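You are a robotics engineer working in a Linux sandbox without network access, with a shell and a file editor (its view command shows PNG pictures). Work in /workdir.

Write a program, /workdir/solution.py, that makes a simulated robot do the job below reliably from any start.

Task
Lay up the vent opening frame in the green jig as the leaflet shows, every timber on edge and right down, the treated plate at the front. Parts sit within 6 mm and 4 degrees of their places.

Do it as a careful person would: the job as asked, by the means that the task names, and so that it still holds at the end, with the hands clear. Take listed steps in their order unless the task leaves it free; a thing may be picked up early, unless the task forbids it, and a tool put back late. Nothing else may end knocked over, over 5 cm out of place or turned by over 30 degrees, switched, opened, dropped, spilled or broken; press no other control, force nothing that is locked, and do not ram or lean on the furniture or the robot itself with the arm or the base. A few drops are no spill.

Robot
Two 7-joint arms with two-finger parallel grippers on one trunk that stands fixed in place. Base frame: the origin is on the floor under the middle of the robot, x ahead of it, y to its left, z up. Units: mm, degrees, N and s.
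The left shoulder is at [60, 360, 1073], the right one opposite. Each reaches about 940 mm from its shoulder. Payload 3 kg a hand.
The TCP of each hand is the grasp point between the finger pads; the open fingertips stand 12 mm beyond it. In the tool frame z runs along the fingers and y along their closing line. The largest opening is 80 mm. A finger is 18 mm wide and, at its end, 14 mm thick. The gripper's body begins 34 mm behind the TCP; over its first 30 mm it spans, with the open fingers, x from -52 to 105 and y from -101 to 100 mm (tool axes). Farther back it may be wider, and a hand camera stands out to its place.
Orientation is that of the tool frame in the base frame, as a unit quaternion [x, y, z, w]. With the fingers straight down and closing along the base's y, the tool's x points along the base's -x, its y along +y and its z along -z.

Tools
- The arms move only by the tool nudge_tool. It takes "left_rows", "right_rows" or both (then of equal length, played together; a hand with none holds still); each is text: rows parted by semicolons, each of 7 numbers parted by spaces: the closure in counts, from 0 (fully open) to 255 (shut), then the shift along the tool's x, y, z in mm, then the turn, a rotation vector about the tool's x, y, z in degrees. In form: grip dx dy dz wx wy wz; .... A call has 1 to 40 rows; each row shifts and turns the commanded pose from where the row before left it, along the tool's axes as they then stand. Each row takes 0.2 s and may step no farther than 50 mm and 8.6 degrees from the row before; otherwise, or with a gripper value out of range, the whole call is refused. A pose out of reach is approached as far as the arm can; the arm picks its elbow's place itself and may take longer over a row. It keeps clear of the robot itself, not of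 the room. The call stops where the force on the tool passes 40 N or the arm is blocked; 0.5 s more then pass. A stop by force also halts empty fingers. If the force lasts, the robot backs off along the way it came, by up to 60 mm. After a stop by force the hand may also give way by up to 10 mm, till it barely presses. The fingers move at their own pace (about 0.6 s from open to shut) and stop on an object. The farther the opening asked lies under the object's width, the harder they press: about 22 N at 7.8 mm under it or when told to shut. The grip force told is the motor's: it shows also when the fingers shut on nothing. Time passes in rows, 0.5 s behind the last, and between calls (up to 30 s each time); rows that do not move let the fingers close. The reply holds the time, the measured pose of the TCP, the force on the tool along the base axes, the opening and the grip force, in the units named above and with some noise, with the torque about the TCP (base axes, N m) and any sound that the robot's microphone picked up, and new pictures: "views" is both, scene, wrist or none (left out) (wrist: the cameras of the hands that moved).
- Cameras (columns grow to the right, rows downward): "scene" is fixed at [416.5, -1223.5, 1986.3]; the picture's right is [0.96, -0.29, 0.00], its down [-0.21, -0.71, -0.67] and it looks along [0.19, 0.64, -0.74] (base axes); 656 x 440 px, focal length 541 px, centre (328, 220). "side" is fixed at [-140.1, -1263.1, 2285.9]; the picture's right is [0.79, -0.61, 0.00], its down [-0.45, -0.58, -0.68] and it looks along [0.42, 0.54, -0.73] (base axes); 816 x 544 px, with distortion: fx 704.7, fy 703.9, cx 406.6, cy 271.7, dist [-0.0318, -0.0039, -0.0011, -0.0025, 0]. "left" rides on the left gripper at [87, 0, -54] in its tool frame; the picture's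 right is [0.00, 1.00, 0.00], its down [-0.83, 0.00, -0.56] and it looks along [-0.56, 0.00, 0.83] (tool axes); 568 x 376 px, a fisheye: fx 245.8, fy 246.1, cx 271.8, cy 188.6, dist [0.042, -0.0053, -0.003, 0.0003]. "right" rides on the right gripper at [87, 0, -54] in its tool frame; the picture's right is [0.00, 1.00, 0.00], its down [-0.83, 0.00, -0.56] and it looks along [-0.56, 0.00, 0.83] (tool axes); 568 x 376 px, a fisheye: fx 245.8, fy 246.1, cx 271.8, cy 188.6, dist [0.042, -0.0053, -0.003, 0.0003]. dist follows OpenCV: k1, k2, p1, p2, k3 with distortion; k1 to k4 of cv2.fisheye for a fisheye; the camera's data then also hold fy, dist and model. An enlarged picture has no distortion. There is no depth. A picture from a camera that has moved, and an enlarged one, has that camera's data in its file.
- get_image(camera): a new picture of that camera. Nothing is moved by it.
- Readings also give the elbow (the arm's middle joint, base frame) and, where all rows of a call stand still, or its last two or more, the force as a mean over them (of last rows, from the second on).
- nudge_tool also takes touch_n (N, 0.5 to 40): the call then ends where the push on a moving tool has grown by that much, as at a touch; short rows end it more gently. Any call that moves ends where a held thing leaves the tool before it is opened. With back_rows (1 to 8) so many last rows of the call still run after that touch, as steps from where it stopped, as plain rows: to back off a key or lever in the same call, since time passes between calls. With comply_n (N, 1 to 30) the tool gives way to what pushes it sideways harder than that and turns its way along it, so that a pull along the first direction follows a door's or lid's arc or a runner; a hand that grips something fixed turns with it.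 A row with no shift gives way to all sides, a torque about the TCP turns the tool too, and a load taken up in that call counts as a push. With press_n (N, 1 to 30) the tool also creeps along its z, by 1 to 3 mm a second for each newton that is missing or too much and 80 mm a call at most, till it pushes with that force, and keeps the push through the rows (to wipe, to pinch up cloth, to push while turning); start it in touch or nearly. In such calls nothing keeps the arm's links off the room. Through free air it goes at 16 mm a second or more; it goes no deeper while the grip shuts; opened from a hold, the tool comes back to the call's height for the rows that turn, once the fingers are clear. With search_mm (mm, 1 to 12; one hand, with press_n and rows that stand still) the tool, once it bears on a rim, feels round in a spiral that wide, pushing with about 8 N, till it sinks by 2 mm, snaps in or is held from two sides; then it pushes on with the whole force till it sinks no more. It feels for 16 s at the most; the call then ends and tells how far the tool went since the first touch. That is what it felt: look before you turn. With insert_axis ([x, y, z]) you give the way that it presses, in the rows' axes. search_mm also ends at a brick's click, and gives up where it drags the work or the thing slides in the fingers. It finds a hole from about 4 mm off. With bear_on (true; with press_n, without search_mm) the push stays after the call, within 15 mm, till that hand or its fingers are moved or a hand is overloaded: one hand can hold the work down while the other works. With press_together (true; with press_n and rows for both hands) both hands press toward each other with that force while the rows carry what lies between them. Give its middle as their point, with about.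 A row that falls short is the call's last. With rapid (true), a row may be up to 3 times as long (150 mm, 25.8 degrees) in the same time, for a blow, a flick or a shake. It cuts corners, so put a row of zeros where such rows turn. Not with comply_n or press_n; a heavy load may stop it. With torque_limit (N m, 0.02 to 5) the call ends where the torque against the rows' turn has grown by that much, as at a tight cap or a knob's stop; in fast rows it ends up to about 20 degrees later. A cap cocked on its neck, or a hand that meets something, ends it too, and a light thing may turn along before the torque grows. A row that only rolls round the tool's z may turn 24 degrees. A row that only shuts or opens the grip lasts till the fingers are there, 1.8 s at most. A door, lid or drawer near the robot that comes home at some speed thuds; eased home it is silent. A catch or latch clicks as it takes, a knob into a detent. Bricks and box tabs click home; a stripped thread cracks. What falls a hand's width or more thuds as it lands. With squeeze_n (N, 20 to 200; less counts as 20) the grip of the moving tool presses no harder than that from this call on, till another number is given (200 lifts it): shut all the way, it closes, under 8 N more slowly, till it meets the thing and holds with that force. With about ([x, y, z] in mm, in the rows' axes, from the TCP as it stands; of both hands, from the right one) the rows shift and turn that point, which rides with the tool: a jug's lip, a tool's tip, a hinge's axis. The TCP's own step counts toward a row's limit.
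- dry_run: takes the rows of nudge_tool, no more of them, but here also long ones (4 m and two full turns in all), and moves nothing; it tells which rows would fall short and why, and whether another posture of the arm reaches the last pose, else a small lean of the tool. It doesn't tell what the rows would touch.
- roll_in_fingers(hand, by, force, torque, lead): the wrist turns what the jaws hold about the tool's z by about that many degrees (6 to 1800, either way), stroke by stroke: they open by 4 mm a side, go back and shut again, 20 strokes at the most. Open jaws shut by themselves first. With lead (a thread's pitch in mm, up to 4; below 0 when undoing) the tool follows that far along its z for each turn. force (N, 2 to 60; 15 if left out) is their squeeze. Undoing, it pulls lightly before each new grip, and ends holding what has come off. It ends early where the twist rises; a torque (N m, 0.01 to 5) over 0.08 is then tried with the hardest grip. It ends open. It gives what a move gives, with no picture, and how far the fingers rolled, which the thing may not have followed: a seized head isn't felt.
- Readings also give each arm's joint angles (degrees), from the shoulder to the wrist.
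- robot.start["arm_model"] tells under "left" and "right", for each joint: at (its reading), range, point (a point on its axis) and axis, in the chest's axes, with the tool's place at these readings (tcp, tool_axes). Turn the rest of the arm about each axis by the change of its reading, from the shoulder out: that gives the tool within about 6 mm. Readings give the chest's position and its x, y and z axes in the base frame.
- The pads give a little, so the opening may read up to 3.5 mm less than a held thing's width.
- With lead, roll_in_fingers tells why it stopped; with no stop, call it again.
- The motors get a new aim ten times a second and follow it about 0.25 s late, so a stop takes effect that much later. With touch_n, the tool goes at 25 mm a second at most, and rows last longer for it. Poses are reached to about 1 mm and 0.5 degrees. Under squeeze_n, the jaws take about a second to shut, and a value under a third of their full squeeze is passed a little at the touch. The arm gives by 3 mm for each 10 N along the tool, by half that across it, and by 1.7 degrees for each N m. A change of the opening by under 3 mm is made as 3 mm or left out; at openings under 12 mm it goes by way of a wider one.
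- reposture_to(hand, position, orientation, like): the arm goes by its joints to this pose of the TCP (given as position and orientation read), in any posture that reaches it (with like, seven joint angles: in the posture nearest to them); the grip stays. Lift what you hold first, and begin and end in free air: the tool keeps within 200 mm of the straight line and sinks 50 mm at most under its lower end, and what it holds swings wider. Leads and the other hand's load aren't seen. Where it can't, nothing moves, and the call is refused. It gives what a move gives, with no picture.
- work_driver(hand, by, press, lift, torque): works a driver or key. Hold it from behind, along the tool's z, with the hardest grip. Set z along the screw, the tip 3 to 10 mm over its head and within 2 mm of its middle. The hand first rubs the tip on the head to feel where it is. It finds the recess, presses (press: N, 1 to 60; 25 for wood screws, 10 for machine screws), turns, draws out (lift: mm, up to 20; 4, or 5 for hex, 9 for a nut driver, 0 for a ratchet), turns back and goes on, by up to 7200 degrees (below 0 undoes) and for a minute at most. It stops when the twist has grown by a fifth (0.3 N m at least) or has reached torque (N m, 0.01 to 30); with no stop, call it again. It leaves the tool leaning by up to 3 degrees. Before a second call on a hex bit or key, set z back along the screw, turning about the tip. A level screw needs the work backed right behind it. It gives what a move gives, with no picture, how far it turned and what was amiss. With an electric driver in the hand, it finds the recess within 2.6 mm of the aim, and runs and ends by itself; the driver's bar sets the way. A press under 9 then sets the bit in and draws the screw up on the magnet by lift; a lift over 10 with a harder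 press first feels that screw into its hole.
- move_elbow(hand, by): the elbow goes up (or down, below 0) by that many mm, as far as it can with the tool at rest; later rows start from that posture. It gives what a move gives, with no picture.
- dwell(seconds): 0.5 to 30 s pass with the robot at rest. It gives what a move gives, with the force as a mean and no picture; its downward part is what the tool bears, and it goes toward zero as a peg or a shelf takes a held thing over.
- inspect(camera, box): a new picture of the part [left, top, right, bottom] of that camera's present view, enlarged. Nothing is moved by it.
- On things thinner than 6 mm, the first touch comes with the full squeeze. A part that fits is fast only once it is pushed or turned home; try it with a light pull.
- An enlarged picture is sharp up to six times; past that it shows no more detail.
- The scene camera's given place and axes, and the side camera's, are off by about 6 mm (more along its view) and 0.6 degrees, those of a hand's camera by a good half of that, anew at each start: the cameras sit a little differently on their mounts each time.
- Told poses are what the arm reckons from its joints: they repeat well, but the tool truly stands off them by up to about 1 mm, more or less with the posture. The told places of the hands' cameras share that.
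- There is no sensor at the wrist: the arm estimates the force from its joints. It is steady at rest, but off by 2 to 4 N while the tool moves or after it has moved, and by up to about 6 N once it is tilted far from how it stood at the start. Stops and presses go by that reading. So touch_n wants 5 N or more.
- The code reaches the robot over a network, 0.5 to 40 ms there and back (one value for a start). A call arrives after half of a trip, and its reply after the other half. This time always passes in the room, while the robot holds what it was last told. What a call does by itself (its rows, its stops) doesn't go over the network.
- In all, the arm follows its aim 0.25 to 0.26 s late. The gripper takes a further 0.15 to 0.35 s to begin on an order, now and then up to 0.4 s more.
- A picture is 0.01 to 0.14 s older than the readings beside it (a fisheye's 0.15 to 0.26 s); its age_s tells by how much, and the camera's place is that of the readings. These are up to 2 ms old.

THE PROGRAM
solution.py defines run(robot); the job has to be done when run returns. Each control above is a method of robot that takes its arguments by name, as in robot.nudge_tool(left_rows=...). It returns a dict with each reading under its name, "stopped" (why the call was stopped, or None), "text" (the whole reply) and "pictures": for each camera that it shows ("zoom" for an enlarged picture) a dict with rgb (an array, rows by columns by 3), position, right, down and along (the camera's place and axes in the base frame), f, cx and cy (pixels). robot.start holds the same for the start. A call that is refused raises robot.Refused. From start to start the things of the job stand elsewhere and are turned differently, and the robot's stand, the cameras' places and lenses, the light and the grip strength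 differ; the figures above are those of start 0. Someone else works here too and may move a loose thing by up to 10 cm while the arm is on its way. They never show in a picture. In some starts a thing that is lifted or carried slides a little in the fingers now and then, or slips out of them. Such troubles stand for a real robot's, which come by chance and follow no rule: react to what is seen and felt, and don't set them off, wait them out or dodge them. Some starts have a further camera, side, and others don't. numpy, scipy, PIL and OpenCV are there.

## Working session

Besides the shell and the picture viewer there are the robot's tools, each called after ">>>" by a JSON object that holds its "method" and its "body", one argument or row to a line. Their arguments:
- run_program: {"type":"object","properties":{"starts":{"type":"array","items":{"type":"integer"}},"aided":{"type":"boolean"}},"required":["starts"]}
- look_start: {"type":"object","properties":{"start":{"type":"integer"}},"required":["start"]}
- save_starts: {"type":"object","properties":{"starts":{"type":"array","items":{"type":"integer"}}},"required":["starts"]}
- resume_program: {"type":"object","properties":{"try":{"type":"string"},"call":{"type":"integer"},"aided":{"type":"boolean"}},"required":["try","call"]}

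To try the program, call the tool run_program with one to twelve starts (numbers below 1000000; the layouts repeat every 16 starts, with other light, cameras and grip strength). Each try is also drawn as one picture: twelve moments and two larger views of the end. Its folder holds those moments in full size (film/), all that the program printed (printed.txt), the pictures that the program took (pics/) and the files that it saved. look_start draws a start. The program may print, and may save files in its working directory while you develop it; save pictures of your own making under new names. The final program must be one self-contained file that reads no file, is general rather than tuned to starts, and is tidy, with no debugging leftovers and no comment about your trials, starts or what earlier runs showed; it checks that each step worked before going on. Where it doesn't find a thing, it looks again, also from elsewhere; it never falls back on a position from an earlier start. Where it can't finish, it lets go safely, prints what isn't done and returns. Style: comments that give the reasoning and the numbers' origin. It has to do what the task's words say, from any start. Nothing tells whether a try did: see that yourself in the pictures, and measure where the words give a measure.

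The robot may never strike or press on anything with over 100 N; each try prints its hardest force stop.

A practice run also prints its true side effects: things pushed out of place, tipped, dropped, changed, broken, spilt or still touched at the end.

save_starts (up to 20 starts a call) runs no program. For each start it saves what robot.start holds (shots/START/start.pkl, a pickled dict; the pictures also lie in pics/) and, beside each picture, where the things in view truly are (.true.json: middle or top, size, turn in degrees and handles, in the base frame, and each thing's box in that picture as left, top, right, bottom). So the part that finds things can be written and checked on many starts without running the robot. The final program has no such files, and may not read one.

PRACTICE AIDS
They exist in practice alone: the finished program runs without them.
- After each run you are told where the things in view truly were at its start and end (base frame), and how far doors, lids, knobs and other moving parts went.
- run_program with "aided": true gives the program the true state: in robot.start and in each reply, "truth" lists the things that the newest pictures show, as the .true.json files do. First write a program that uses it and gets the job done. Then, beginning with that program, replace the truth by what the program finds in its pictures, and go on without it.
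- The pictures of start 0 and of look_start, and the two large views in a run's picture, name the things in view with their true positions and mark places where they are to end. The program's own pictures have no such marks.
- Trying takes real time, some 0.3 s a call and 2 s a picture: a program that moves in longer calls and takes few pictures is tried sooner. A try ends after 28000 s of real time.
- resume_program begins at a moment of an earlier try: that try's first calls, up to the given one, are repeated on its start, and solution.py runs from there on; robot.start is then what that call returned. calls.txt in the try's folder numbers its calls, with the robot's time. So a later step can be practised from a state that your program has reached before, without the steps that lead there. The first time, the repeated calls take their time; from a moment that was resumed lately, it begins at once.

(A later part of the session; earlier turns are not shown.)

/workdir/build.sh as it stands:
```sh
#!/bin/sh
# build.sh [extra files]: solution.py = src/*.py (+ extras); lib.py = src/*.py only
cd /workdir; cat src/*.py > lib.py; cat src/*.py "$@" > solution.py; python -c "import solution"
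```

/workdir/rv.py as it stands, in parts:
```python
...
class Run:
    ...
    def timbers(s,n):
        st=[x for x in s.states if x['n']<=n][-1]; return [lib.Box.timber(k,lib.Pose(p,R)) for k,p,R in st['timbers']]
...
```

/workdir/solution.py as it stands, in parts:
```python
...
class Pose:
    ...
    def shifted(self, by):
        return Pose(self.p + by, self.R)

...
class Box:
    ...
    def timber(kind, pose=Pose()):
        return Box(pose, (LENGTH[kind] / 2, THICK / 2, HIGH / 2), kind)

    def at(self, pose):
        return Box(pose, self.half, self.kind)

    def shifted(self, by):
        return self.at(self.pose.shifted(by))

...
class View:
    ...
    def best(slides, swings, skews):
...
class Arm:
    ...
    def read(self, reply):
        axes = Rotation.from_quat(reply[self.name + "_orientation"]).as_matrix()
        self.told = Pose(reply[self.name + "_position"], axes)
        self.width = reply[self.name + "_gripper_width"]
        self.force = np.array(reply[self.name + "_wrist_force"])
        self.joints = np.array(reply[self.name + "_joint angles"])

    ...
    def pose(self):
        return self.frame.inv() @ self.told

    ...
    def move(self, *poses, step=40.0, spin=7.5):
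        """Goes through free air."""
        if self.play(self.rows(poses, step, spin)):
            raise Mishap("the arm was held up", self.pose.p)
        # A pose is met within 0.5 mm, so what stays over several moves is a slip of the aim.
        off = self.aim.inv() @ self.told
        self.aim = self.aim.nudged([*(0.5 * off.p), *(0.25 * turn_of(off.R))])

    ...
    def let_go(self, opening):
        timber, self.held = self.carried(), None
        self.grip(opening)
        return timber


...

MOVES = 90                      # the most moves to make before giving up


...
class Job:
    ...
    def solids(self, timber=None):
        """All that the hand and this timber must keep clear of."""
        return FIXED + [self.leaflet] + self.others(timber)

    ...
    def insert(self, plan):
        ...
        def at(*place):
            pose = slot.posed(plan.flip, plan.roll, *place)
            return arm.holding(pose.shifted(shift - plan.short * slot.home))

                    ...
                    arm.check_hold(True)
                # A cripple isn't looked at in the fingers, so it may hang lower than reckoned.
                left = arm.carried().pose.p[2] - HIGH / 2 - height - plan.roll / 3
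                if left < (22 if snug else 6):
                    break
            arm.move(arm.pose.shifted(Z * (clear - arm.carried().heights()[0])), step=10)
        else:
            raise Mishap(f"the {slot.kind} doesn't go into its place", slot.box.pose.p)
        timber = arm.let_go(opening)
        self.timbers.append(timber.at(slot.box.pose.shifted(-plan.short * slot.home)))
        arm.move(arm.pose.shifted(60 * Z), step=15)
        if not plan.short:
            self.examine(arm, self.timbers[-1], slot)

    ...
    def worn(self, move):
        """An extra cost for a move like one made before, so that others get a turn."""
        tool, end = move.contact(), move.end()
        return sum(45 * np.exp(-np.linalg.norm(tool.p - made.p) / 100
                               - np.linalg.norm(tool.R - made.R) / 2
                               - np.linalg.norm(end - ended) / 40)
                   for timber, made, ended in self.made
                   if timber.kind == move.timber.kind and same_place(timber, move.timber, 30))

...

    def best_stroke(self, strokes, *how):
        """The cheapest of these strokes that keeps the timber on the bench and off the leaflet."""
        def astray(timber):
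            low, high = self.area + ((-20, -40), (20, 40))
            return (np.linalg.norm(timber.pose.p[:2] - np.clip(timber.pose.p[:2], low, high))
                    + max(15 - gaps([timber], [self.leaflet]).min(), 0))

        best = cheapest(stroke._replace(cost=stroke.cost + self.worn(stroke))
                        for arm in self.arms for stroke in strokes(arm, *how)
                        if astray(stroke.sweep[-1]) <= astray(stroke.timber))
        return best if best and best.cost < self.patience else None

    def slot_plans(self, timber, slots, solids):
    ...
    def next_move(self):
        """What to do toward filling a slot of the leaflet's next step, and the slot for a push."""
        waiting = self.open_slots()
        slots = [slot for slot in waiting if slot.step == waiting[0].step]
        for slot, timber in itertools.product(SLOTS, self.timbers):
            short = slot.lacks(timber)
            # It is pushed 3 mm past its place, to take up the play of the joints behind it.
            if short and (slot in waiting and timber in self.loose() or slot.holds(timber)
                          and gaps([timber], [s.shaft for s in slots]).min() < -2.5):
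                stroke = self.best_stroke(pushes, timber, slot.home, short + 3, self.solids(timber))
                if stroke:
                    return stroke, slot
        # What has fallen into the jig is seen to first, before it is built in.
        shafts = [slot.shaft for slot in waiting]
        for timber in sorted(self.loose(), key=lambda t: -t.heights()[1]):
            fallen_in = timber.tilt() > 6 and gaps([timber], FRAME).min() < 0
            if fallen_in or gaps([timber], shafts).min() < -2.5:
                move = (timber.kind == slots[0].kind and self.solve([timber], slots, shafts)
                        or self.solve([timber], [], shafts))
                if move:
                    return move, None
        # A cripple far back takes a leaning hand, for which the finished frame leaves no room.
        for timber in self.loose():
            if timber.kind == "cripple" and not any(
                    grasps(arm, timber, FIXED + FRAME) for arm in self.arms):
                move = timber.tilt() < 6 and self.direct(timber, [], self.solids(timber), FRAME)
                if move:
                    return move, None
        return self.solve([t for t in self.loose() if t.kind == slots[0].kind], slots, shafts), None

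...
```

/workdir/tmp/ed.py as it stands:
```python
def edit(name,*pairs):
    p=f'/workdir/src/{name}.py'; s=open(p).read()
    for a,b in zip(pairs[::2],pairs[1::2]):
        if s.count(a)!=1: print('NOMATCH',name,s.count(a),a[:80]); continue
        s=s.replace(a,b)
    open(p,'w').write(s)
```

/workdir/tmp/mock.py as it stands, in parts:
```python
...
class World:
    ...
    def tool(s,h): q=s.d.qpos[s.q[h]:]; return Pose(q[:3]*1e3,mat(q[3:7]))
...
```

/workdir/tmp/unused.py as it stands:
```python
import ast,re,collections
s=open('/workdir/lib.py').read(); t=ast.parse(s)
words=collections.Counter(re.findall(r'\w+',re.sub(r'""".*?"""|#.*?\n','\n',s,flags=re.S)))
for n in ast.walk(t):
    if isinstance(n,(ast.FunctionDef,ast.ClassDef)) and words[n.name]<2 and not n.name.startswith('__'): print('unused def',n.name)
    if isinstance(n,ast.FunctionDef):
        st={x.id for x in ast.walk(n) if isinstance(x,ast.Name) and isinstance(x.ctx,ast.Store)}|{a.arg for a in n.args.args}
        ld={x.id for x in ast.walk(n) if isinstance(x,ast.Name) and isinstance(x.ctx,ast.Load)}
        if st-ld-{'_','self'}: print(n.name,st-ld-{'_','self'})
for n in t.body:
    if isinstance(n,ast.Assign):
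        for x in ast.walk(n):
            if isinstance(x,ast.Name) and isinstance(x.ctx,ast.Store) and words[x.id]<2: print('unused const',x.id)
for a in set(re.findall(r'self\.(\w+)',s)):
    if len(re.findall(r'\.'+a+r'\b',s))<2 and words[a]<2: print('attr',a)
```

```bash
cd /workdir/tmp; python - <<'EOF'
from ed import edit
edit('g_job',
"MOVES = 90                      # the most moves to make before giving up\n",
"MOVES = 90                      # the most moves to make before giving up\n"
"WEAR = 45                       # what a move costs more when it has been made before\n",
"""        return sum(45 * np.exp(-np.linalg.norm(tool.p - made.p) / 100
                               - np.linalg.norm(tool.R - made.R) / 2
                               - np.linalg.norm(end - ended) / 40)
""",
"""        return sum(WEAR * np.exp(-np.linalg.norm(tool.p - made.p) / 100
                                 - np.linalg.norm(tool.R - made.R) / 2
                                 - np.linalg.norm(end - ended) / 40)
""",
"    def best_stroke(self, strokes, *how):\n","    def best_stroke(self, strokes, *how, repeats=0):\n",
"        return best if best and best.cost < self.patience else None\n",
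"        return best if best and best.cost < self.patience + repeats * WEAR else None\n",
"""            # It is pushed 3 mm past its place, to take up the play of the joints behind it.
""",
"""            # It is pushed 3 mm past its place, to take up the play of the joints behind it.
            # If that has failed once, another push is still safer than lifting it out.
""",
"""                stroke = self.best_stroke(pushes, timber, slot.home, short + 3, self.solids(timber))
""",
"""                stroke = self.best_stroke(pushes, timber, slot.home, short + 3, self.solids(timber),
                                          repeats=1)
""",
"""        timber = arm.let_go(opening)
        self.timbers.append(timber.at(slot.box.pose.shifted(-plan.short * slot.home)))
""",
"""        timber = arm.let_go(opening)
        self.timbers.append(timber.at(slot.box.pose.shifted(-plan.short * slot.home)))
        # Now that it is set in anew, strokes toward this slot that have failed no longer count.
        self.made = [move for move in self.made if np.linalg.norm(move[2] - slot.box.pose.p) > 10]
""")
EOF
cd ..; ./build.sh; awk 'length>100' solution.py; cat tmp/dbg.py; cat tmp/x.py; cat tmp/batch.sh; grep -n "best_stroke" tmp/*.py | head
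```

```text
# ======== development wrapper (not part of the solution)
import pickle as _pk, time as _tm, sys as _sys, traceback as _tb
np.set_printoptions(suppress=True, linewidth=220, precision=1)
_K={'treated sole plate':'sole plate','top plate':'top plate','king stud':'king stud','header piece':'header','jack stud':'jack stud','cripple block':'cripple','rough sill':'sill'}
_S={'truth':[],'clock':0,'n':0,'views':[],'short':[],'job':None,'states':[]}
def log(*a,short=False):
    t=' '.join(str(x) for x in a)
    with open('log.txt','a') as f: f.write(f"{_S['n']:4d} {_S['clock']:5.0f} {t}\n")
    if short: _S['short'].append(f"[{_S['n']}] {t}")
class _Proxy:
    def __init__(s,r): s._r=r; s.start=r.start; s.Refused=r.Refused; _S['truth']=r.start.get('truth',[])
    def __getattr__(s,name):
        def call(**k):
            _S['n']+=1
            r=getattr(s._r,name)(**k)
            if r.get('truth'): _S['truth']=r['truth']
            _S['clock']=r.get('clock',_S['clock']); _S['reply']=r
            for h in('left','right'):
                j=r.get(h+'_joint angles')
                if j is not None and (h+'_rows' in k or k.get('hand')==h):
                    w=max(abs(j[0]),abs(j[2]),abs(j[4]))
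                    if abs(w-_S.get(h,0))>20 and max(w,_S.get(h,0))>70 or name=='reposture_to': log('   joints',name[:5],h,np.round(j),np.round(r[h+'_position']))
                    if abs(w-_S.get(h,0))>20: _S[h]=w
            if r.get('stopped'): log('   stop:',r['stopped'][:110], np.array(r.get('left_wrist_force' if 'left_rows' in k else 'right_wrist_force')))
            if 'out of reach' in r.get('text',''): log('   SHORT',[l for l in r['text'].split('\n') if 'out of reach' in l][0][-90:],short=True)
            snd=[l for l in r.get('text','').split('\n') if 'thud' in l or 'sound' in l.lower()]
            if snd: log('   sound:',snd[0][:100])
            return r
        return call
def _true(t):
    c=[x for x in _S['truth'] if _K.get(x['name'])==t.kind]
    if not c: return ''
    x=min(c,key=lambda x:np.linalg.norm(np.array(x['centre'])-(710,-150,818)-t.pose.p))
    d=t.pose.p-(np.array(x['centre'])-(710,-150,818))
    return f"err {d} yaw {(t.pose.heading()-x['yaw']+90)%180-90:.1f} truetilt {x['tilt']}"
def _show(t): return f"{t.kind} {t.pose.p} h{t.pose.heading():.1f} t{t.tilt():.1f} {_true(t)}"
def _wrap(owner,name,before=None,after=None):
    f=getattr(owner,name) if not isinstance(owner,dict) else owner[name]
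    def g(*a,**k):
        if before: before(*a,**k)
        r=f(*a,**k)
        if after: after(r,*a,**k)
        return r
    if isinstance(owner,dict): owner[name]=g
    else: setattr(owner,name,g)
def _view(r,self,picture,tcp,opening,frame=Pose(),error=np.zeros(6)):
    st=[f.name for f in _tb.extract_stack() if f.name not in('g','<listcomp>','<genexpr>')]
    _S['views'].append(dict(n=_S['n'],meta={k:v for k,v in picture.items() if k!='rgb'},tcp=np.array(tcp),opening=opening,frame=(frame.p,frame.R),error=np.array(error),stack=st[-7:-1],truth=_S['truth']))
_wrap(View,'__init__',after=_view)
def _state(job):
    _S['states'].append(dict(n=_S['n'],timbers=[(t.kind,t.pose.p,t.pose.R) for t in job.timbers],truth=_S['truth'],arms={a.name:(a.frame.p,a.frame.R,a.error,a.aim.p,a.aim.R,a.opening) for a in job.arms},leaflet=job.leaflet and (job.leaflet.pose.p,job.leaflet.pose.R,job.leaflet.half),area=job.area,parked=[a.name for a in job.parked]))
_wrap(Job,'__init__',after=lambda r,j,*a:_S.update(job=j))
_wrap(Job,'advance',before=_state)
_wrap(Job,'calibrate',after=lambda r,j,a:log('cal',a.name,a.frame.p,round(a.frame.heading(),2),a.error))
_wrap(Job,'survey',after=lambda r,j,a:[log('  seen',_show(t)) for t in j.timbers if t.pose.p[1]*a.side>0])
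_wrap(globals(),'find_leaflet',after=lambda r,*a:log('leaflet',(r.pose@Pose((-30,0,0))).apply([(0,210,-148),(0,-210,-148)])[:,:2].round().tolist()))
def _pick(j,p):
    g=p.grasp.tool; M=g.R if g.R[1,1]>0 else turn(Z,180)@g.R
    log(f"PICK {p.arm.name} {_show(p.timber)} d{44.5-g.p[2]:.0f} L{turn_of(DOWN@M)[1]:.0f} u{g.p[0]:.0f} o{p.grasp.opening:.0f} r{p.roll} -> {'slot' if p.slot else 'bench'} {p.goal.p}")
_wrap(Job,'pick',before=_pick)
def _kind(m): return 'drag' if m.press else 'push' if len(m.path)==3 else 'lever' if len(m.path)>9 else 'rake'
_wrap(Job,'stroke',before=lambda j,m:log(f"STROKE {m.arm.name} {_kind(m)} cost {m.cost:.0f} {_show(m.timber)} from {m.path[1].p} to {m.path[-1].p}"))
_wrap(Job,'push_home',before=lambda j,m,s:log(f"HOME {m.arm.name} {_show(m.timber)}"))
# forced drops: the fingers open at a chance moment of a carry
def _carry(j,p):
    _S['drop']=None
    if _S['drops']>0 and _S['rng'].random()<_S['chance'].get(p.timber.kind,_S['chance']['']):
        a,b=p.timber.pose.p,p.goal.p; _S['drop']=(p.arm,np.linalg.norm((a-b)[:2])*_S['rng'].uniform(*_S.get('span',(0.02,0.8))),b); _S['drops']-=1
_wrap(Job,'carry',before=_carry,after=lambda *a:_S.update(drop=None))
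_play=Arm.play
def _dropping(arm,rows,**k):
    d=_S.get('drop')
    if d and d[0] is arm and arm.held:
        aim=arm.aim
        for i,row in enumerate(rows):
            aim=aim.nudged(row)
            if np.linalg.norm(((arm.frame.inv()@aim@arm.held.pose).p-d[2])[:2])<d[1]:
                _S['drop']=None; text=arm.words(rows[:i+4])[arm.name+'_rows'].split('; ')[-40:]
                if i+4>40: _play(arm,rows[:i-36]); text=arm.words(rows[i-36:i+4])[arm.name+'_rows'].split('; '); rows=rows[i-36:]; i=36
                c=round(255*(1-min(arm.width+12,80)/80))
                text=[t if n<max(i-2,0) else str(c)+t[3:] for n,t in enumerate(text)]
                arm.read(arm.robot.nudge_tool(**{arm.name+'_rows':'; '.join(text)})); arm.aim=Pose(arm.told.p,arm.told.R)
                place,arm.held=arm.carried().pose.p,None
                raise Mishap('FORCED drop',place)
    return _play(arm,rows,**k)
Arm.play=_dropping
# a timber that is believed to be elsewhere stands for one that has been moved
def _moved(j,p):
    if _S['moves']>0 and _S['rng'].random()<0.2 and p.timber.tilt()<1 and p.timber.pose.p[2]<30:
        for _ in range(50):
            by=np.append(_S['rng'].uniform(-1,1,2),0)*_S['rng'].choice([20,70]); t=p.timber.shifted(by)
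            if gaps([t],JIG+j.others(p.timber)).min()>3: log('FAKE move',by,short=True); p.timber.pose=t.pose; _S['moves']-=1; return
_wrap(Job,'pick',before=_moved)
_S.update(drops=0,moves=0,chance={'':0.35})
_wrap(Arm,'take',after=lambda r,a,t:log('  took',a.width,_S['reply'].get(a.name+'_finger_force'),_show(a.carried())))
_wrap(globals(),'in_fingers',after=lambda r,h,v,*a:log(f"  hold slide {(h.pose.p-r[0].pose.p)@h.pose.R[:,2]:.1f} swing {turn_of(r[0].pose.R@h.pose.R.T)[1]:.1f} score {r[1]:.2f}"))
_wrap(Arm,'feel',after=lambda r,a,*p,**k:log('  feel',r,'tcp',a.pose.p,'F',a.force,_show(a.carried()) if a.held else ''))
def _refine(r,t,v,b=(),spans=None,free=None,most=16):
    who=_sys._getframe(2).f_code.co_name
    if who=='measure': log('  exam',_show(r[0]),f'clarity {r[1]:.2f}')
    if who=='refit' and (len(v)<5 or r[1]<0.3): log('  fit',len(v),_show(r[0]),f'clarity {r[1]:.2f}')
_wrap(globals(),'refine',after=_refine)
_wrap(Job,'rescan',before=lambda j,p:(_state(j),log('RESCAN',p,j.missing())),after=lambda r,j,p:([log('  loose',_show(t)) for t in j.loose() if not t.level() or t.tilt()>1 or t.pose.p[2]>28 or not any(k==t.kind and np.linalg.norm(p-t.pose.p)<3 for k,p,R in _S['states'][-1]['timbers'])],log('  missing',j.missing())))
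_wrap(Mishap,'__init__',before=lambda m,why,place:log('MISHAP',why,np.round(place),short=True))
_wrap(Stuck,'__init__',before=lambda m,*a:log('STUCK',*a,short=True))
_run=run
def run(robot):
    t0=_tm.time(); _S['rng']=np.random.default_rng(int(abs(robot.start['left_position'][0])*100)+_S.get('seed',0))
    try: _run(_Proxy(robot))
    except Exception: log('CRASH',_tb.format_exc()[-900:],short=True)
    _state(_S['job'])
    _pk.dump({k:_S[k] for k in('views','states')},open('dbg.pkl','wb'))
    log('END',f"{_tm.time()-t0:.0f}s real, {len(_S['views'])} views, open {len(_S['job'].open_slots())}",short=True)
    print('\n'.join(_S['short'][-8:]))
_S.update(drops=3,moves=0,span=(0.7,1.0),chance={'':0.0,'cripple':0.7})
# batch.sh name k...: as par.sh, on a snapshot of lib.py, in the background
n=$1; shift; mkdir -p /workdir/tmp/snap_$n; cp /workdir/lib.py /workdir/tmp/snap_$n/; export LIBDIR=/workdir/tmp/snap_$n OMP_NUM_THREADS=1
cd /workdir/tmp; : > b_$n.txt
echo "$@" | tr ' ' '\n' | xargs -P ${NP:-2} -I{} sh -c "nice timeout 300 python m_rec.py - {} >> b_$n.txt 2>&1 || echo {} TIMEOUT >> b_$n.txt"
echo done >> b_$n.txt
tmp/e14.py:8:            move = self.best_stroke(slide, timber, way, travel, solids)
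tmp/e14.py:11:            move = (width < 1.2 and self.best_stroke(pushes, timber, way, travel, solids)
tmp/e14.py:12:                    or width > 0.7 and self.best_stroke(drags, timber, way, travel, solids))
tmp/e15.py:4:            move = (width < 1.2 and self.best_stroke(pushes, timber, way, travel, solids)
tmp/e15.py:5:                    or width > 0.7 and self.best_stroke(drags, timber, way, travel, solids))
tmp/e15.py:8:            move = (foot < 1.5 * HIGH and self.best_stroke(pushes, timber, way, travel, solids)
tmp/e15.py:9:                    or foot > 1.5 * THICK and self.best_stroke(drags, timber, way, travel, solids))
tmp/lib_keep.py:1834:    def best_stroke(self, strokes):
tmp/lib_keep.py:1869:        return self.best_stroke(s for arm in self.arms for s in tippings(arm, timber, solids))
tmp/lib_keep.py:1895:            move = self.best_stroke(s for arm in self.arms for s in slide(arm, timber, way, travel, solids))
```

```bash
cd /workdir; ./build.sh tmp/dbg.py; python -c "import ast;ast.parse(open('solution.py').read())"
```

```text
(no output)
```

>>> {"method": "run_program", "body": {
  "starts": [427,428,429,434,459],
  "aided": true
}}

```text
start 427: the program ran to its end; ended at 1287 s after 701 calls; force stops 0; side effects: none; picture: runs/067_start427/film.png
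truly, at the start (base frame, mm): treated sole plate middle [694.0, 262.0, 844.0], turned -2.0 degrees; top plate middle [775.0, -552.0, 844.0], turned 2.0 degrees; king stud middle [635.0, 190.0, 844.0], turned 0.0 degrees; king stud middle [823.0, -470.0, 844.0], turned -1.0 degrees; header piece middle [652.0, 335.0, 844.0], turned 0.0 degrees; header piece middle [822.0, -637.0, 844.0], turned 3.0 degrees; jack stud middle [608.0, 409.0, 844.0], turned -3.0 degrees; jack stud middle [844.0, 455.0, 844.0], turned 9.0 degrees; cripple block middle [847.0, 171.0, 844.0], turned -13.0 degrees; cripple block middle [593.0, -463.0, 844.0], turned 1.0 degrees; cripple block middle [482.0, -466.0, 844.0], turned 0.0 degrees; rough sill middle [685.0, -742.0, 844.0], turned 9.0 degrees
truly, at the end (base frame, mm): treated sole plate middle [548.0, -149.0, 862.0], turned -90.0 degrees; top plate middle [872.0, -150.0, 862.0], turned 90.0 degrees; king stud middle [711.0, 73.0, 862.0], turned 0.0 degrees; king stud middle [711.0, -373.0, 862.0], turned 0.0 degrees; header piece middle [796.0, -150.0, 862.0], turned -90.0 degrees; header piece middle [834.0, -150.0, 862.0], turned 90.0 degrees; jack stud middle [671.0, 33.0, 862.0], turned 0.0 degrees; jack stud middle [671.0, -333.0, 862.0], turned 0.0 degrees; cripple block middle [603.0, -150.0, 862.0], turned 0.0 degrees; cripple block middle [603.0, -295.0, 862.0], turned 0.0 degrees; cripple block middle [602.0, -6.0, 862.0], turned 0.0 degrees; rough sill middle [659.0, -149.0, 862.0], turned 90.0 degrees
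Looking again, as a timber slipped from the fingers
Looking again, as a timber slipped from the fingers
Looking again, as a timber isn't where it was
Looking again, as a timber doesn't sit as it should
Looking again, as a timber slipped from the fingers
The frame is laid up.
[196] MISHAP a timber slipped from the fingers [-76. 340.  94.]
[260] MISHAP a timber slipped from the fingers [ 110. -487.  112.]
[388] MISHAP a timber isn't where it was [-129.  352.   26.]
[442] MISHAP a timber doesn't sit as it should [84.  0. 44.]
[624] MISHAP a timber slipped from the fingers [ 86. 320.  51.]
[701] END 1045s real, 151 views, open 0

start 428: the program ran to its end; ended at 940 s after 508 calls; force stops 0; side effects: none; picture: runs/067_start428/film.png
truly, at the start (base frame, mm): treated sole plate middle [751.0, 264.0, 844.0], turned -2.0 degrees; top plate middle [745.0, -565.0, 844.0], turned -3.0 degrees; king stud middle [647.0, 185.0, 844.0], turned 7.0 degrees; king stud middle [818.0, -465.0, 844.0], turned 0.0 degrees; header piece middle [789.0, 334.0, 844.0], turned 0.0 degrees; header piece middle [698.0, -653.0, 844.0], turned 0.0 degrees; jack stud middle [560.0, 426.0, 844.0], turned -13.0 degrees; jack stud middle [919.0, 440.0, 844.0], turned -18.0 degrees; cripple block middle [850.0, 187.0, 844.0], turned -14.0 degrees; cripple block middle [612.0, -469.0, 844.0], turned -1.0 degrees; cripple block middle [486.0, -488.0, 844.0], turned -6.0 degrees; rough sill middle [747.0, -711.0, 844.0], turned 1.0 degrees
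truly, at the end (base frame, mm): treated sole plate middle [548.0, -151.0, 862.0], turned -90.0 degrees; top plate middle [872.0, -149.0, 862.0], turned 90.0 degrees; king stud middle [710.0, 73.0, 862.0], turned 0.0 degrees; king stud middle [711.0, -372.0, 862.0], turned 0.0 degrees; header piece middle [795.0, -149.0, 862.0], turned 90.0 degrees; header piece middle [833.0, -149.0, 862.0], turned 90.0 degrees; jack stud middle [671.0, 34.0, 862.0], turned -1.0 degrees; jack stud middle [672.0, -333.0, 862.0], turned 0.0 degrees; cripple block middle [602.0, -150.0, 862.0], turned 0.0 degrees; cripple block middle [602.0, -294.0, 862.0], turned 0.0 degrees; cripple block middle [602.0, -5.0, 862.0], turned 0.0 degrees; rough sill middle [659.0, -149.0, 862.0], turned 90.0 degrees
The frame is laid up.
[508] END 803s real, 108 views, open 0

start 429: the program ran to its end; ended at 1136 s after 618 calls; force stops 0; side effects: none; picture: runs/067_start429/film.png
truly, at the start (base frame, mm): treated sole plate middle [704.0, 265.0, 844.0], turned 0.0 degrees; top plate middle [732.0, -538.0, 844.0], turned 0.0 degrees; king stud middle [651.0, 188.0, 844.0], turned -4.0 degrees; king stud middle [849.0, -461.0, 844.0], turned 0.0 degrees; header piece middle [732.0, 334.0, 844.0], turned -3.0 degrees; header piece middle [763.0, -601.0, 844.0], turned -2.0 degrees; jack stud middle [610.0, 461.0, 844.0], turned 16.0 degrees; jack stud middle [879.0, 433.0, 844.0], turned 20.0 degrees; cripple block middle [913.0, 172.0, 844.0], turned -6.0 degrees; cripple block middle [629.0, -461.0, 844.0], turned 0.0 degrees; cripple block middle [523.0, -478.0, 844.0], turned 11.0 degrees; rough sill middle [624.0, -740.0, 844.0], turned 13.0 degrees
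truly, at the end (base frame, mm): treated sole plate middle [548.0, -149.0, 862.0], turned -90.0 degrees; top plate middle [873.0, -150.0, 862.0], turned 90.0 degrees; king stud middle [711.0, 73.0, 862.0], turned 0.0 degrees; king stud middle [712.0, -372.0, 862.0], turned 0.0 degrees; header piece middle [797.0, -150.0, 862.0], turned 90.0 degrees; header piece middle [835.0, -149.0, 862.0], turned -90.0 degrees; jack stud middle [672.0, 34.0, 862.0], turned 0.0 degrees; jack stud middle [672.0, -333.0, 862.0], turned 0.0 degrees; cripple block middle [602.0, -5.0, 862.0], turned 0.0 degrees; cripple block middle [602.0, -294.0, 862.0], turned 0.0 degrees; cripple block middle [603.0, -150.0, 862.0], turned 0.0 degrees; rough sill middle [659.0, -151.0, 862.0], turned 90.0 degrees
Looking again, as a timber slipped from the fingers
Looking again, as a timber isn't where it was
The frame is laid up.
[242] MISHAP a timber slipped from the fingers [  51. -451.  132.]
[567] MISHAP a timber isn't where it was [ -88. -592.   26.]
[618] END 968s real, 132 views, open 0

start 434: the program ran to its end; ended at 1171 s after 626 calls; force stops 0; side effects: none; picture: runs/067_start434/film.png
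truly, at the start (base frame, mm): treated sole plate middle [714.0, 256.0, 844.0], turned 2.0 degrees; top plate middle [781.0, -575.0, 844.0], turned 1.0 degrees; king stud middle [611.0, 177.0, 844.0], turned 3.0 degrees; king stud middle [813.0, -479.0, 844.0], turned 9.0 degrees; header piece middle [782.0, 331.0, 844.0], turned 1.0 degrees; header piece middle [710.0, -652.0, 844.0], turned 1.0 degrees; jack stud middle [598.0, 450.0, 844.0], turned 23.0 degrees; jack stud middle [859.0, 439.0, 844.0], turned -14.0 degrees; cripple block middle [915.0, 190.0, 844.0], turned -1.0 degrees; cripple block middle [592.0, -484.0, 844.0], turned -2.0 degrees; cripple block middle [485.0, -455.0, 844.0], turned -8.0 degrees; rough sill middle [735.0, -745.0, 844.0], turned 6.0 degrees
truly, at the end (base frame, mm): treated sole plate middle [548.0, -150.0, 862.0], turned 90.0 degrees; top plate middle [871.0, -150.0, 862.0], turned 90.0 degrees; king stud middle [710.0, 72.0, 862.0], turned 0.0 degrees; king stud middle [710.0, -372.0, 862.0], turned 0.0 degrees; header piece middle [795.0, -150.0, 862.0], turned 90.0 degrees; header piece middle [833.0, -150.0, 862.0], turned 90.0 degrees; jack stud middle [670.0, 33.0, 862.0], turned 0.0 degrees; jack stud middle [671.0, -334.0, 862.0], turned 0.0 degrees; cripple block middle [602.0, -7.0, 862.0], turned 0.0 degrees; cripple block middle [602.0, -295.0, 862.0], turned 0.0 degrees; cripple block middle [603.0, -151.0, 862.0], turned 0.0 degrees; rough sill middle [659.0, -152.0, 862.0], turned 90.0 degrees
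Looking again, as a timber slipped from the fingers
Looking again, as a timber slipped from the fingers
The frame is laid up.
[116] MISHAP a timber slipped from the fingers [  3. 407. 118.]
[415] MISHAP a timber slipped from the fingers [-105.  349.  121.]
[626] END 960s real, 132 views, open 0

start 459: the program ran to its end; ended at 944 s after 509 calls; force stops 0; side effects: none; picture: runs/067_start459/film.png
truly, at the start (base frame, mm): treated sole plate middle [694.0, 262.0, 844.0], turned -2.0 degrees; top plate middle [775.0, -552.0, 844.0], turned 2.0 degrees; king stud middle [635.0, 190.0, 844.0], turned 0.0 degrees; king stud middle [823.0, -470.0, 844.0], turned -1.0 degrees; header piece middle [652.0, 335.0, 844.0], turned 0.0 degrees; header piece middle [822.0, -637.0, 844.0], turned 3.0 degrees; jack stud middle [608.0, 409.0, 844.0], turned -3.0 degrees; jack stud middle [844.0, 455.0, 844.0], turned 9.0 degrees; cripple block middle [847.0, 171.0, 844.0], turned -13.0 degrees; cripple block middle [593.0, -463.0, 844.0], turned 1.0 degrees; cripple block middle [482.0, -466.0, 844.0], turned 0.0 degrees; rough sill middle [685.0, -742.0, 844.0], turned 9.0 degrees
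truly, at the end (base frame, mm): treated sole plate middle [548.0, -149.0, 862.0], turned -90.0 degrees; top plate middle [872.0, -150.0, 862.0], turned 90.0 degrees; king stud middle [710.0, 73.0, 862.0], turned 0.0 degrees; king stud middle [711.0, -372.0, 862.0], turned 0.0 degrees; header piece middle [796.0, -150.0, 862.0], turned 90.0 degrees; header piece middle [834.0, -150.0, 862.0], turned 90.0 degrees; jack stud middle [671.0, 33.0, 862.0], turned 0.0 degrees; jack stud middle [674.0, -333.0, 862.0], turned 0.0 degrees; cripple block middle [603.0, -149.0, 862.0], turned 0.0 degrees; cripple block middle [603.0, -294.0, 862.0], turned 0.0 degrees; cripple block middle [602.0, -6.0, 862.0], turned 0.0 degrees; rough sill middle [660.0, -151.0, 862.0], turned 90.0 degrees
The frame is laid up.
[509] END 789s real, 108 views, open 0
```

```bash
cd /workdir; awk '$1>=375 && $1<=480' runs/067_start427/log.txt | grep -v joints | cut -c1-200; echo; awk '$1>=560 && $1<=590' runs/067_start429/log.txt | cut -c1-200; grep -h "hold slide" runs/067_*/log.txt | awk '{s=$7<0?-$7:$7; if (s>1.2 || $9<0.3) print}'
```

```text
 375   643   hold slide 0.5 swing -0.2 score 0.48
 377   648   feel False tcp [-128.6  351.6   52.9] F [ 0.  -1.7  4.5] header [-128.   351.8   26.7] h15.1 t0.2 err [ -70.  -133.2    0.7] yaw 15.1 truetilt 0
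 379   652 PICK right header [-128.   351.8   26.5] h15.0 t0.0 err [ -70.  -133.2    0.5] yaw 15.0 truetilt 0 d12 L0 u0 o52 r0 -> slot [ 80.    1.7 174.4]
 384   663   fit 1 header [-128.7  352.2   26.5] h15.0 t0.0 err [ -70.7 -132.8    0.5] yaw 15.0 truetilt 0 clarity 0.86
 388   667   fit 2 header [-128.7  352.4   26.5] h15.1 t0.0 err [ -70.7 -132.6    0.5] yaw 15.1 truetilt 0 clarity 0.01
 388   667 MISHAP a timber isn't where it was [-129.  352.   26.]
 389   669 RESCAN [-128.7  352.2   26.5] ['header']
 410   703   loose header [-128.3  352.    26.5] h15.1 t0.0 err [ -70.3 -133.     0.5] yaw 15.1 truetilt 0
 410   703   missing []
 410   703 PICK right header [-128.3  352.    26.5] h15.1 t0.0 err [ -70.3 -133.     0.5] yaw 15.1 truetilt 0 d12 L0 u0 o52 r0 -> slot [ 80.    1.7 174.4]
 416   722   fit 1 header [-128.5  352.    26.5] h15.0 t0.0 err [ -70.5 -133.     0.5] yaw 15.0 truetilt 0 clarity 0.85
 420   730   fit 2 header [-128.6  352.3   26.5] h15.1 t0.0 err [ -70.6 -132.7    0.5] yaw 15.1 truetilt 0 clarity 0.84
 422   734   feel False tcp [-128.8  352.1   58.3] F [-1.2  2.  -1.5] 
 423   737   took 38.1 23.1 header [-128.7  352.2   26.6] h15.1 t0.0 err [ -70.7 -132.8    0.6] yaw 15.1 truetilt 0
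 426   740   hold slide -1.5 swing 0.3 score 0.49
 429   751   hold slide -2.0 swing 0.2 score 0.49
 431   758   feel False tcp [ 85.   -0.8 143.3] F [-1.5  2.5 -7.1] header [ 84.9  -0.9 113.5] h-89.8 t0.3 err [-1.1  0.1  2.5] yaw 0.2 truetilt 0
 433   759   hold slide -0.7 swing -0.6 score 0.47
 434   763   feel False tcp [ 84.7  -0.6 103.3] F [-0.4  1.1 -6. ] header [84.6 -0.8 73.5] h-90.0 t0.2 err [-0.4  0.2  3.5] yaw 0.0 truetilt 0
 442   774   exam header [84.2 -2.1 46.5] h-89.9 t1.0 err [-0.8 -2.1  2.5] yaw 0.1 truetilt 0 clarity 0.83
 442   774   exam header [84.2 -1.9 46.5] h-89.8 t0.9 err [-0.8 -1.9  2.5] yaw 0.2 truetilt 0 clarity 0.83
 442   774   exam header [84.2 -2.1 46.5] h-89.9 t1.0 err [-0.8 -2.1  2.5] yaw 0.1 truetilt 0 clarity 0.83
 442   774 MISHAP a timber doesn't sit as it should [84.  0. 44.]
 443   775 RESCAN [84.   0.  44.5] ['header']
 463   811   missing []
 469   828   exam header [83.7 -1.9 44.7] h-90.0 t0.5 err [-1.3 -1.9  0.7] yaw -0.0 truetilt 0 clarity 0.84
 469   828 PICK left jack stud [-102.7  558.3   26.5] h177.0 t0.0 err [-0.7 -0.7  0.5] yaw -0.0 truetilt 0 d12 L0 u0 o52 r0 -> slot [-39.5 179.  174.3]
 474   841   fit 1 jack stud [-103.   558.5   26.5] h176.9 t0.0 err [-1.  -0.5  0.5] yaw -0.1 truetilt 0 clarity 0.86
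 478   844   fit 2 jack stud [-102.9  558.4   26.5] h176.9 t0.0 err [-0.9 -0.6  0.5] yaw -0.1 truetilt 0 clarity 0.85
 480   848   feel False tcp [-103.   557.9   58.4] F [-1.6 -1.2  0.3] 

 560  1032    joints repos right [ -8. -18. -19. 118.  -6.  79. -24.] [ 470. -590. 1200.]
 563  1036   fit 1 sill [ -87.3 -600.5   26.5] h7.7 t0.0 err [-1.3 -0.5  0.5] yaw -0.3 truetilt 0 clarity 0.87
 567  1039   fit 2 sill [ -87.6 -598.1   26.5] h8.8 t0.0 err [-1.6  1.9  0.5] yaw 0.8 truetilt 0 clarity 0.56
 567  1039 MISHAP a timber isn't where it was [ -88. -592.   26.]
 568  1041 RESCAN [ -88.3 -592.5   26.5] ['sill']
 586  1064   loose sill [ -87.  -600.7   26.5] h-172.3 t0.0 err [-1.  -0.7  0.5] yaw -0.3 truetilt 0
 586  1064   missing []
 586  1064 PICK right sill [ -87.  -600.7   26.5] h-172.3 t0.0 err [-1.  -0.7  0.5] yaw -0.3 truetilt 0 d12 L0 u0 o52 r0 -> slot [-48.    1.2 174.4]
 589  1076   fit 1 sill [ -87.3 -600.7   26.5] h-172.4 t0.0 err [-1.3 -0.7  0.5] yaw -0.4 truetilt 0 clarity 0.86
 293   511   hold slide -1.5 swing 1.3 score 0.45
 610  1130   hold slide -1.0 swing 1.6 score 0.50
```

```bash
cd /workdir; ./build.sh; awk 'length>100' solution.py; python tmp/unused.py; grep -n "open(\|pickle\|_S\b\|truth" solution.py; wc -l solution.py; cp solution.py tmp/solution_068.py; rm -rf tmp/src_v8; cp -r src tmp/src_v8
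```

```text
unused def run
2222 solution.py
```

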